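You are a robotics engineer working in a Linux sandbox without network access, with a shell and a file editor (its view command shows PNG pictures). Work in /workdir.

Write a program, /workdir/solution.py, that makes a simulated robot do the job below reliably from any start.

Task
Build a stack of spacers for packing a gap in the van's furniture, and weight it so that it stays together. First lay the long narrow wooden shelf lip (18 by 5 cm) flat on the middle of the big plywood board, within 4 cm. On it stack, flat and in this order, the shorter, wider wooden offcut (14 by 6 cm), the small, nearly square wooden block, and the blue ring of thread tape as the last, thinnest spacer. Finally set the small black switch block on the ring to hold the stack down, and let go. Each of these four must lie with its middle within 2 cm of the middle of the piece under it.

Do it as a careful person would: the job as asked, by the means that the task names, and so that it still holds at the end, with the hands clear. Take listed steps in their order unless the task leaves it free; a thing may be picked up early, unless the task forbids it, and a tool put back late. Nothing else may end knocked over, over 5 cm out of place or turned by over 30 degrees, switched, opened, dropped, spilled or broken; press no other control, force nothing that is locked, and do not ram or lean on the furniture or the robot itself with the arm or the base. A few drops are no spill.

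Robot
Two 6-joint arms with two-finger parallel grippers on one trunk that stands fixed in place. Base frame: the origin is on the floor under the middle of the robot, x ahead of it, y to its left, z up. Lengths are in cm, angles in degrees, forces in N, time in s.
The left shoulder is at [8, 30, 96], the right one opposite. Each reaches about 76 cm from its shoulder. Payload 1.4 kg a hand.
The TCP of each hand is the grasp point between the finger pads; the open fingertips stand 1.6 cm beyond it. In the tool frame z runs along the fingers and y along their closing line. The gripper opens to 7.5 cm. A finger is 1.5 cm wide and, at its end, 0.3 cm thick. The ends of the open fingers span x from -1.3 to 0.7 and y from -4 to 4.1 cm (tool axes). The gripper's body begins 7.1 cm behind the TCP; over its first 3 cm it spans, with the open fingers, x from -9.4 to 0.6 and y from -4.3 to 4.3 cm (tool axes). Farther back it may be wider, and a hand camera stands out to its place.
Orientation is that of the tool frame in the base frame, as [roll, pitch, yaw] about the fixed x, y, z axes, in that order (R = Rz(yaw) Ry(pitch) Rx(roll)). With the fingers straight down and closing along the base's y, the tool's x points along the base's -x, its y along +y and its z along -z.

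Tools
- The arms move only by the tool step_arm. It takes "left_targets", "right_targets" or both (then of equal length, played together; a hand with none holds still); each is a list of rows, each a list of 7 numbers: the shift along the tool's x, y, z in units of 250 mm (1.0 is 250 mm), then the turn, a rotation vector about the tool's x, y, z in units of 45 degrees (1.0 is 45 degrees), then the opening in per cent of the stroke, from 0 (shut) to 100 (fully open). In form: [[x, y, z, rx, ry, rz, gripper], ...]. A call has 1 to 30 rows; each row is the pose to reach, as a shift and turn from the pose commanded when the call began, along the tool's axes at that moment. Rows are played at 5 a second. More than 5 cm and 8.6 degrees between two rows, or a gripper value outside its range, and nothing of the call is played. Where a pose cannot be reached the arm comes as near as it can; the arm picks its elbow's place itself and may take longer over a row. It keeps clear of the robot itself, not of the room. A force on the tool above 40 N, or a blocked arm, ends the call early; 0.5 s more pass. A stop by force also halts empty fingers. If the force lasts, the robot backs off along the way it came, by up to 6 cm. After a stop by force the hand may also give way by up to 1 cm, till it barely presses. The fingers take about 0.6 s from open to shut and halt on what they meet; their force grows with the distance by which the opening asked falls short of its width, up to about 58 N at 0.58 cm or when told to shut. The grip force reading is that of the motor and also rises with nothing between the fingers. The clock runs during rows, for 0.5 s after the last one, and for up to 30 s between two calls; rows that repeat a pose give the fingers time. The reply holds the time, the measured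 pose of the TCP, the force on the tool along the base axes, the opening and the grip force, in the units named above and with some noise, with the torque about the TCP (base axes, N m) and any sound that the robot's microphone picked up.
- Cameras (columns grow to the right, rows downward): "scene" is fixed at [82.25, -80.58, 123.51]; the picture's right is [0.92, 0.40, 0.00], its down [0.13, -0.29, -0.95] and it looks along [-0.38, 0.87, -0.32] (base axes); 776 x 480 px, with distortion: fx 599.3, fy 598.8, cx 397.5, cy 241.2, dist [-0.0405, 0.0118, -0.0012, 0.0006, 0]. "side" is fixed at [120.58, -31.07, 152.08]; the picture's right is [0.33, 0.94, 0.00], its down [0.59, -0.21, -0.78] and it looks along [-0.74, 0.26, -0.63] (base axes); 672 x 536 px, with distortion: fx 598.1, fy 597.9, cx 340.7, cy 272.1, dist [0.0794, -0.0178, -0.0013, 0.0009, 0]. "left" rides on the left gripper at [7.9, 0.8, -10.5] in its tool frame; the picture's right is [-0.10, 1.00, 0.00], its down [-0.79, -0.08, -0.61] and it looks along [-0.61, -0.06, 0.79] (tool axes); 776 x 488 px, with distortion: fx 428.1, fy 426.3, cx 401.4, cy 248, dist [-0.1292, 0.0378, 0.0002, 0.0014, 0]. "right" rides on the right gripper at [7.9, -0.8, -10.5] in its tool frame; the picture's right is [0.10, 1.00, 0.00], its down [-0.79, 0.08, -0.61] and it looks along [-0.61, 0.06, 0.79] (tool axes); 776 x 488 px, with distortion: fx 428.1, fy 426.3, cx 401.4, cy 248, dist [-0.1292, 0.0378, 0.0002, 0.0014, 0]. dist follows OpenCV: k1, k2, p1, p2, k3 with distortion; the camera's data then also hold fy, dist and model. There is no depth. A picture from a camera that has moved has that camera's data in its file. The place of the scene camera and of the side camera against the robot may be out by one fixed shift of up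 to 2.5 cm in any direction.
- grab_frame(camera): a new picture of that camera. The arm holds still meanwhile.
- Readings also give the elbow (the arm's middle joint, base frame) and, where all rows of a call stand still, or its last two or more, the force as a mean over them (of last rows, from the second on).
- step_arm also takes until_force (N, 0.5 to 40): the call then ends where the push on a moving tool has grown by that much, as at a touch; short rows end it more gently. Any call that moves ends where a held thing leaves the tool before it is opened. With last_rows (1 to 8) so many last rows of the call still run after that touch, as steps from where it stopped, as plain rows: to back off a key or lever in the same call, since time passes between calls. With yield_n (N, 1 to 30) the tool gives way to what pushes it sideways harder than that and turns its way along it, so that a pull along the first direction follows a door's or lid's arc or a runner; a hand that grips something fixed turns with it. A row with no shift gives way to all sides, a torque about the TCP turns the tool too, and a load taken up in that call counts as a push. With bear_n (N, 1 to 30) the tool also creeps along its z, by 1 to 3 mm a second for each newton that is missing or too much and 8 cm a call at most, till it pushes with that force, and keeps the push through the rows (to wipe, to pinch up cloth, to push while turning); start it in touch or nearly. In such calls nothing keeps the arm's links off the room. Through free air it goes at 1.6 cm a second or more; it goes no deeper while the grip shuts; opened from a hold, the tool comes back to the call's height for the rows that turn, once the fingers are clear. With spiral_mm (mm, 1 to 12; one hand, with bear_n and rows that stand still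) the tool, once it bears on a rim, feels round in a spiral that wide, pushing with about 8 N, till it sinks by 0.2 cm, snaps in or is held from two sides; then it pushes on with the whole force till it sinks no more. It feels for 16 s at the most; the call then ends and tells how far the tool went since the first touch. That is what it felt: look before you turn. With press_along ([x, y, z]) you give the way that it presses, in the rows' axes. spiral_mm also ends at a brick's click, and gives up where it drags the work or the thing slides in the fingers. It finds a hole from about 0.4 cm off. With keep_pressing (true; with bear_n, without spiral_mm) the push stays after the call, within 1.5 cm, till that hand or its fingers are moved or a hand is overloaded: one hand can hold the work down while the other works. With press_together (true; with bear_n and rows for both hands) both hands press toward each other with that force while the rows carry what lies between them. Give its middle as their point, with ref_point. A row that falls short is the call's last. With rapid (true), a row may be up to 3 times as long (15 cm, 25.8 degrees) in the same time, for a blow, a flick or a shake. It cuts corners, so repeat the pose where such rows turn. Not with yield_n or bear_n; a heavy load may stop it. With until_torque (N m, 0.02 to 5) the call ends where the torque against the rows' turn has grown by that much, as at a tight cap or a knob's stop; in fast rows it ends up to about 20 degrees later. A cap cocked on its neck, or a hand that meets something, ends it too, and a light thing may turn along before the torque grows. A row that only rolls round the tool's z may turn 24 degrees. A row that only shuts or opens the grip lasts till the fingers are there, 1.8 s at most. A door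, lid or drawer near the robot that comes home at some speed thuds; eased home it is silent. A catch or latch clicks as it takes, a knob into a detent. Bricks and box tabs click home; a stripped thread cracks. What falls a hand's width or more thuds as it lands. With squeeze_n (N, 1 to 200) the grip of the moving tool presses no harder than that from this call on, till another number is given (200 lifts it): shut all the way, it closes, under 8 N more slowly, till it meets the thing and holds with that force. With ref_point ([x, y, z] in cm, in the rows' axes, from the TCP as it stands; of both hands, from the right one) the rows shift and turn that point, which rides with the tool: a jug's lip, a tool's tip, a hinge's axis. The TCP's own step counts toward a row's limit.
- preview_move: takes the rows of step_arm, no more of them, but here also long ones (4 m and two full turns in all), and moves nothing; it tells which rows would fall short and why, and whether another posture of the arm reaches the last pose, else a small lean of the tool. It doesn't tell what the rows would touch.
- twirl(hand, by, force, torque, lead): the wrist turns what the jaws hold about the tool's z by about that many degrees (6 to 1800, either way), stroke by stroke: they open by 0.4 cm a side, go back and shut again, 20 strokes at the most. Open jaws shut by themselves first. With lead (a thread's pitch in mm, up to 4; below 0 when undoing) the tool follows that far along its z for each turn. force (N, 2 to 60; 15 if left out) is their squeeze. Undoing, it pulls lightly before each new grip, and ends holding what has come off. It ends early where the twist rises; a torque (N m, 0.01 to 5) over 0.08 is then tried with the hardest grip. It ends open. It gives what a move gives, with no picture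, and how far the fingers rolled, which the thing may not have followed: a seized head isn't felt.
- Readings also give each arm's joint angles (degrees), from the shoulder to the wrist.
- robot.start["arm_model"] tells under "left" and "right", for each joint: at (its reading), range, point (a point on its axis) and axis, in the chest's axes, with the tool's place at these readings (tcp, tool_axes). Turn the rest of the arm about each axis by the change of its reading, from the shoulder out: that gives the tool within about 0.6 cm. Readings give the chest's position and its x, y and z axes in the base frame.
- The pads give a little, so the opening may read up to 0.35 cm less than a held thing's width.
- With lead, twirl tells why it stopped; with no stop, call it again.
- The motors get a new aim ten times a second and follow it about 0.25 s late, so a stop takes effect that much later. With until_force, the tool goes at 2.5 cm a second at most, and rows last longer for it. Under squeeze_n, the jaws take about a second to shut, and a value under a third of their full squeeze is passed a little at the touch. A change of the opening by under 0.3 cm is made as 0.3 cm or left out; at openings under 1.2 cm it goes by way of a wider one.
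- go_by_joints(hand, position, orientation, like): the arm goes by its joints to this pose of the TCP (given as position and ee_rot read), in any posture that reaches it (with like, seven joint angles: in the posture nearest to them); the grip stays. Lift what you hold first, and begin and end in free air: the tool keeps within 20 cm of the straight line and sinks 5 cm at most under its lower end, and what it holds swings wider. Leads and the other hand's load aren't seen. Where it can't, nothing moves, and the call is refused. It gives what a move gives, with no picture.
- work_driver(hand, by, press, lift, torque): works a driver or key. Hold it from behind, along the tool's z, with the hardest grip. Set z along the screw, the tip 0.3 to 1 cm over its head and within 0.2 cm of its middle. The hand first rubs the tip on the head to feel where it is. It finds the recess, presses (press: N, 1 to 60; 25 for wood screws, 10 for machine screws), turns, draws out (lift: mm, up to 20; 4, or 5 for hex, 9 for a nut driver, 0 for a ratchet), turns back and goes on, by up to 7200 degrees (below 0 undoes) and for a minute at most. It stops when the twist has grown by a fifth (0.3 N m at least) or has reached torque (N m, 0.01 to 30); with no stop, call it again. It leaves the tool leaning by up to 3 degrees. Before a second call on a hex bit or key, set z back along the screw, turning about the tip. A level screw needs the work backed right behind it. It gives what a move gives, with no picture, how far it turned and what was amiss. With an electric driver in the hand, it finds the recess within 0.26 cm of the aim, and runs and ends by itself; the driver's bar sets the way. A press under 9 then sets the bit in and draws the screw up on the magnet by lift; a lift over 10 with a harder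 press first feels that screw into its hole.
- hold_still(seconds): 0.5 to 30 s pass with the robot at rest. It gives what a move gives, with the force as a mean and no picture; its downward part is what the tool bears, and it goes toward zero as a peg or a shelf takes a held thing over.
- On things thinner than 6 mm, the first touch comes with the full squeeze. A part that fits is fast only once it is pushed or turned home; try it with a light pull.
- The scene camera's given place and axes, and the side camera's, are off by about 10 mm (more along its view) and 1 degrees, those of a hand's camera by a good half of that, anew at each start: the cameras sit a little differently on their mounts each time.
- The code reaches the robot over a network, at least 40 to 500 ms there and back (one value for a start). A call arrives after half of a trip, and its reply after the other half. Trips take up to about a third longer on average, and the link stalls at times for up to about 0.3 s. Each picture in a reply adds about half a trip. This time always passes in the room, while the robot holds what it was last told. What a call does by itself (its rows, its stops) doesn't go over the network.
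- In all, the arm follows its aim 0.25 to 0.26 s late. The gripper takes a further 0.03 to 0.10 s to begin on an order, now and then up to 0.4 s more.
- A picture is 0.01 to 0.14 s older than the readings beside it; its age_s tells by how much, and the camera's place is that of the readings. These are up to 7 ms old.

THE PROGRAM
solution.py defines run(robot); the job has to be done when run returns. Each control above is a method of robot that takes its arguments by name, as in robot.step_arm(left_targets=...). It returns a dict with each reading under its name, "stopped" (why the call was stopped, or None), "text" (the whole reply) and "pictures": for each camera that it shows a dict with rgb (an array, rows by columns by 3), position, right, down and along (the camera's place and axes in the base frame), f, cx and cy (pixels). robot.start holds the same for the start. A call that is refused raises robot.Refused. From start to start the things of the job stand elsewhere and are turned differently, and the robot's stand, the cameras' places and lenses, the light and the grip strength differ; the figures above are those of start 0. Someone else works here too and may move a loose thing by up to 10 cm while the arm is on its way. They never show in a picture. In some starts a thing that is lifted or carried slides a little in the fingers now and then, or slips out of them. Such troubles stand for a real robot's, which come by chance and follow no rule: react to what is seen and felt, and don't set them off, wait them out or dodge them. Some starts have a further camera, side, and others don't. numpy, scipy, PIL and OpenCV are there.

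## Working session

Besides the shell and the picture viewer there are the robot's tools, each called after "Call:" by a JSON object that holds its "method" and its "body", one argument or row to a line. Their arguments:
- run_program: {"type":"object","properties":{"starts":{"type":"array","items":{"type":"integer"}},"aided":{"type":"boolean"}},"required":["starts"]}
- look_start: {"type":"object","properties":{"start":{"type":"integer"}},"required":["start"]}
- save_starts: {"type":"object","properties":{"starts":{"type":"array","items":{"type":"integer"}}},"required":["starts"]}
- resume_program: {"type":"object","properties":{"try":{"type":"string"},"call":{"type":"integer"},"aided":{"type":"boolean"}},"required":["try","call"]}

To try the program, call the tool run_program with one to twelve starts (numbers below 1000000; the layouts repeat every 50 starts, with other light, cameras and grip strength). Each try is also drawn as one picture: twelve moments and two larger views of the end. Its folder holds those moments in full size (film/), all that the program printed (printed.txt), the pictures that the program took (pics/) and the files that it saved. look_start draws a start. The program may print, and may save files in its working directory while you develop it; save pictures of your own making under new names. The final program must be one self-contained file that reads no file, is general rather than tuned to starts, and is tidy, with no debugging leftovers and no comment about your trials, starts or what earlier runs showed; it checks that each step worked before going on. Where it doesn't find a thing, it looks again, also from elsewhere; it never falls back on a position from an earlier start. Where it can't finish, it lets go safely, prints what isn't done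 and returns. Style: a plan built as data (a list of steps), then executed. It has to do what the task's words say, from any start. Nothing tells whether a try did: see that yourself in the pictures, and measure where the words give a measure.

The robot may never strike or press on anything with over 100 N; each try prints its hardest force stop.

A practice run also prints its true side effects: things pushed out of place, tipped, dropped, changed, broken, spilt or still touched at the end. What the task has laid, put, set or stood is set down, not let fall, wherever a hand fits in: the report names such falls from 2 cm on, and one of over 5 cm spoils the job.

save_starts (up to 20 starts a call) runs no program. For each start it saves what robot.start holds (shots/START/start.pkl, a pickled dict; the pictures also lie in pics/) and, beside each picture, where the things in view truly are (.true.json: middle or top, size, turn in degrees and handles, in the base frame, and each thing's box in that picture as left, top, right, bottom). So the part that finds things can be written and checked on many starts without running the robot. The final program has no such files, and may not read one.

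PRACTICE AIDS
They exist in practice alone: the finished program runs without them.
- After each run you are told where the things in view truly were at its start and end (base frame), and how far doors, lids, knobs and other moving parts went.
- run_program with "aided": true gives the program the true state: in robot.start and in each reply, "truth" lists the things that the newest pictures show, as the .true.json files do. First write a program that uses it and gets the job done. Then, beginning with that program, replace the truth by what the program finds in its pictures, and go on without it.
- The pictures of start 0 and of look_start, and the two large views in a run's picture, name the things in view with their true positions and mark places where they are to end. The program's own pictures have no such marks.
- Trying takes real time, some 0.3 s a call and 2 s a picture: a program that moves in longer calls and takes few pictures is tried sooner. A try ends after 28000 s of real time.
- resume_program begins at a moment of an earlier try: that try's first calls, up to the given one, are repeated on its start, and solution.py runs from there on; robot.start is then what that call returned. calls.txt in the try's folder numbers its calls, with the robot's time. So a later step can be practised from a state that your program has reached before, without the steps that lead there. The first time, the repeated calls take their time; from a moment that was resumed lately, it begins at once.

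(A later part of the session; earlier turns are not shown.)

View /workdir/v/ends.png

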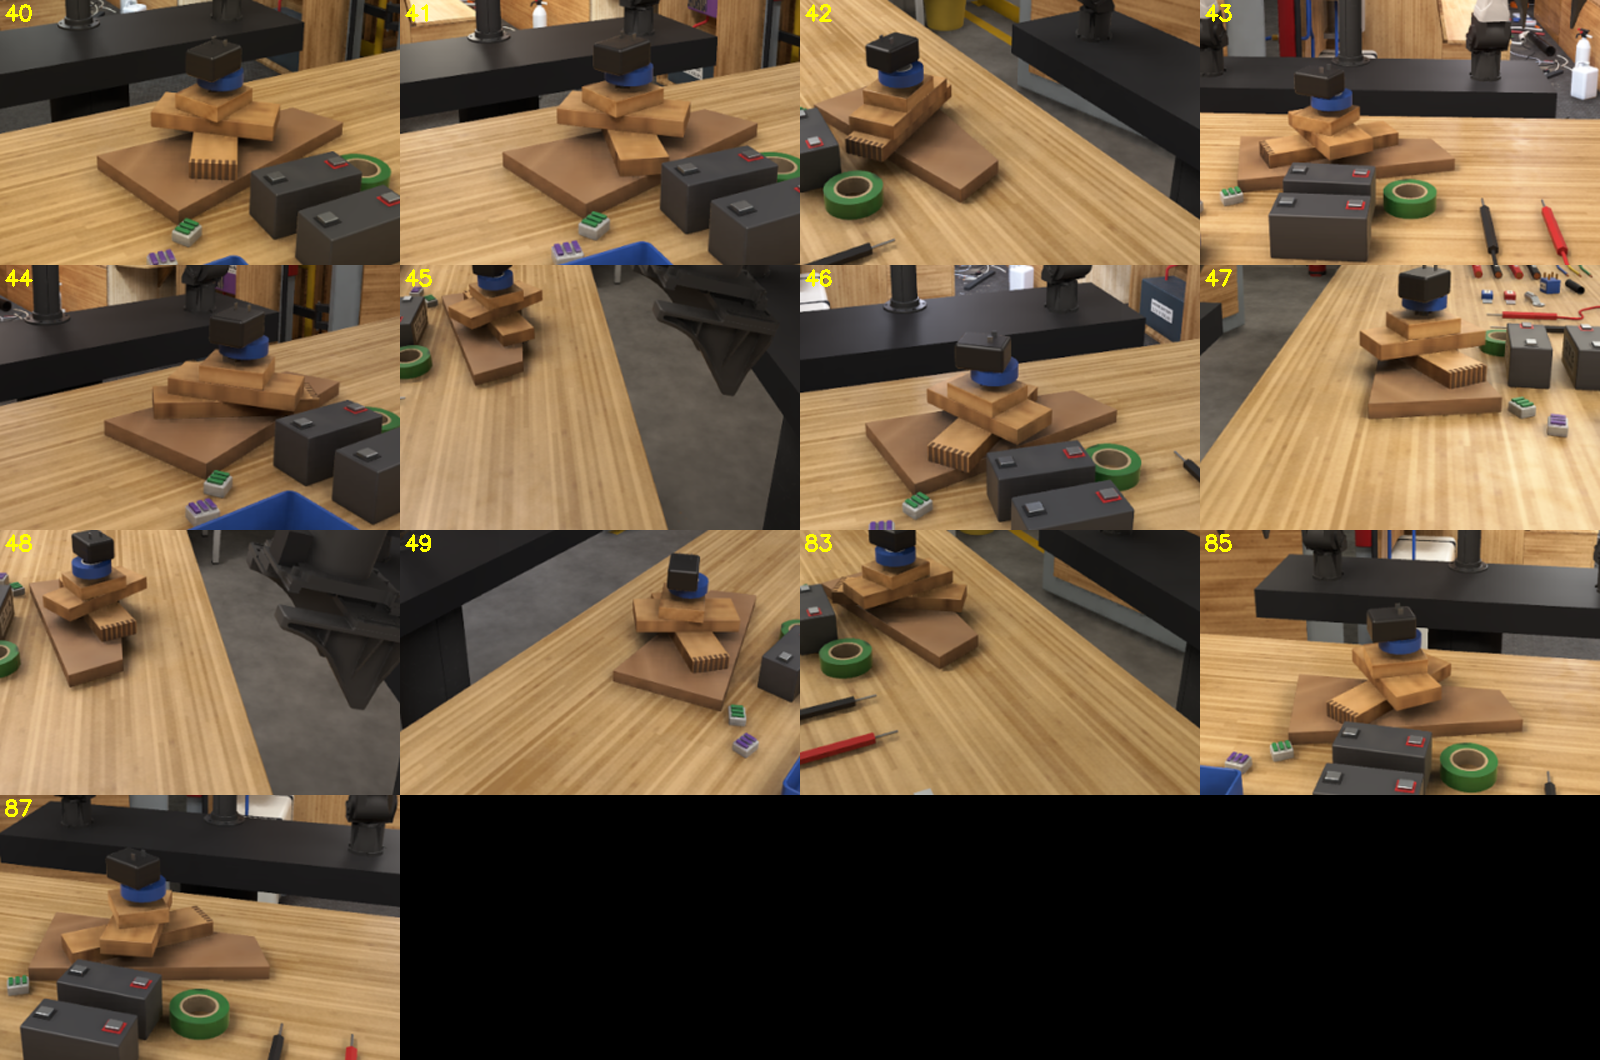

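View /workdir/v/goal85.png

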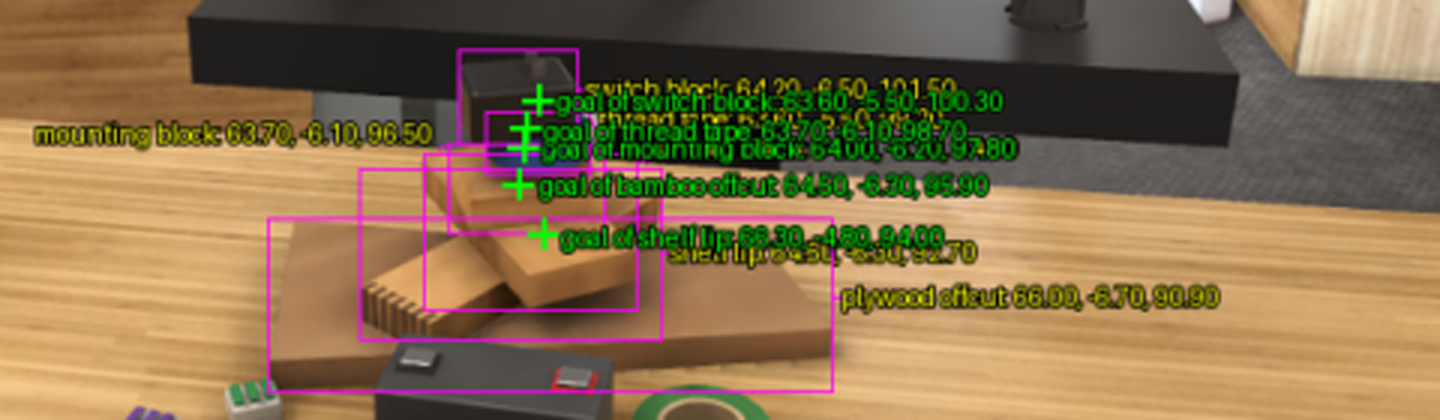

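View /workdir/runs/032_start43/film.png

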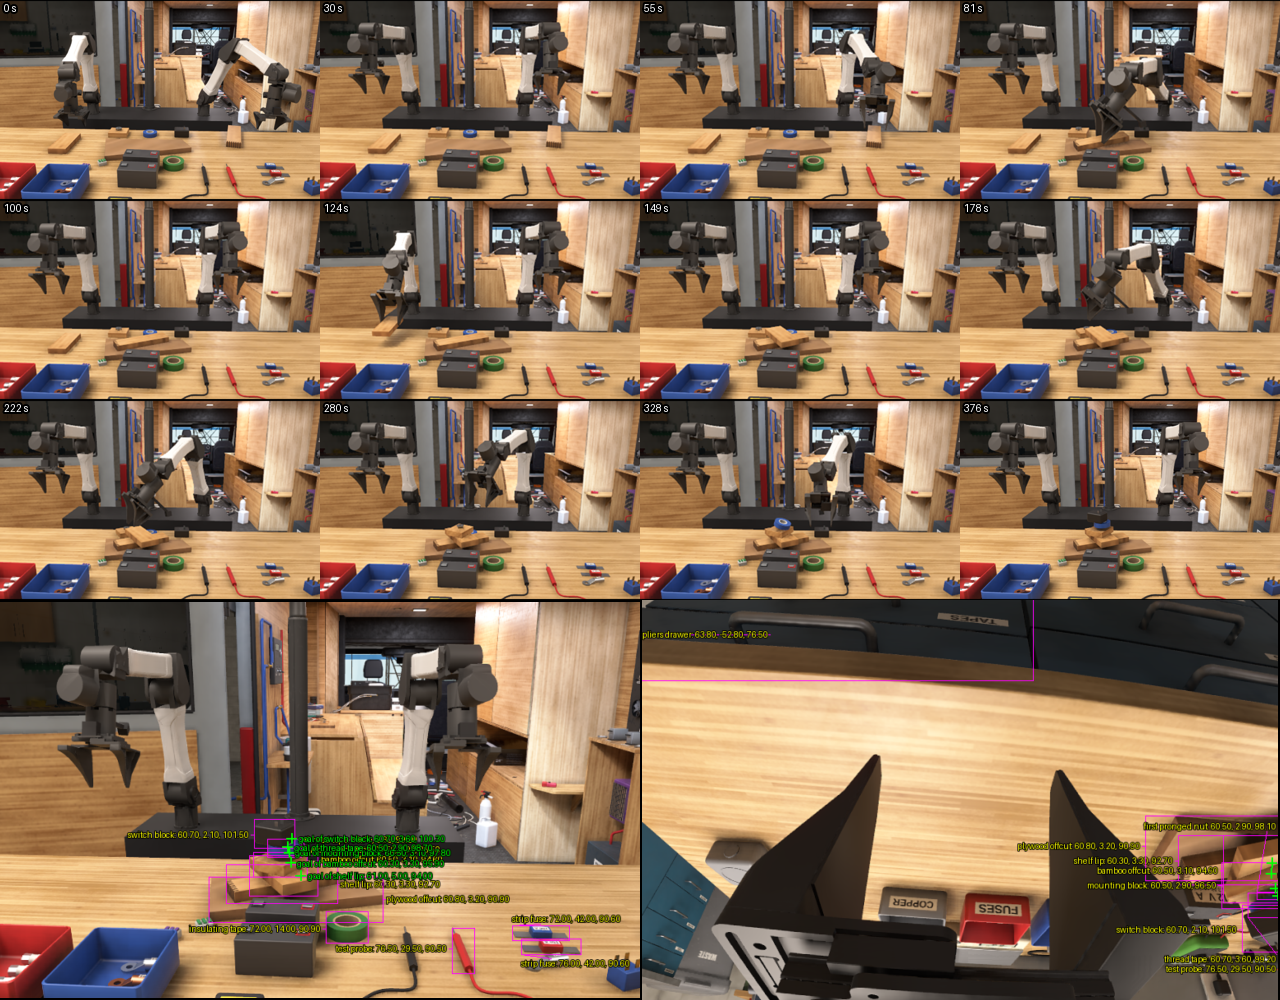

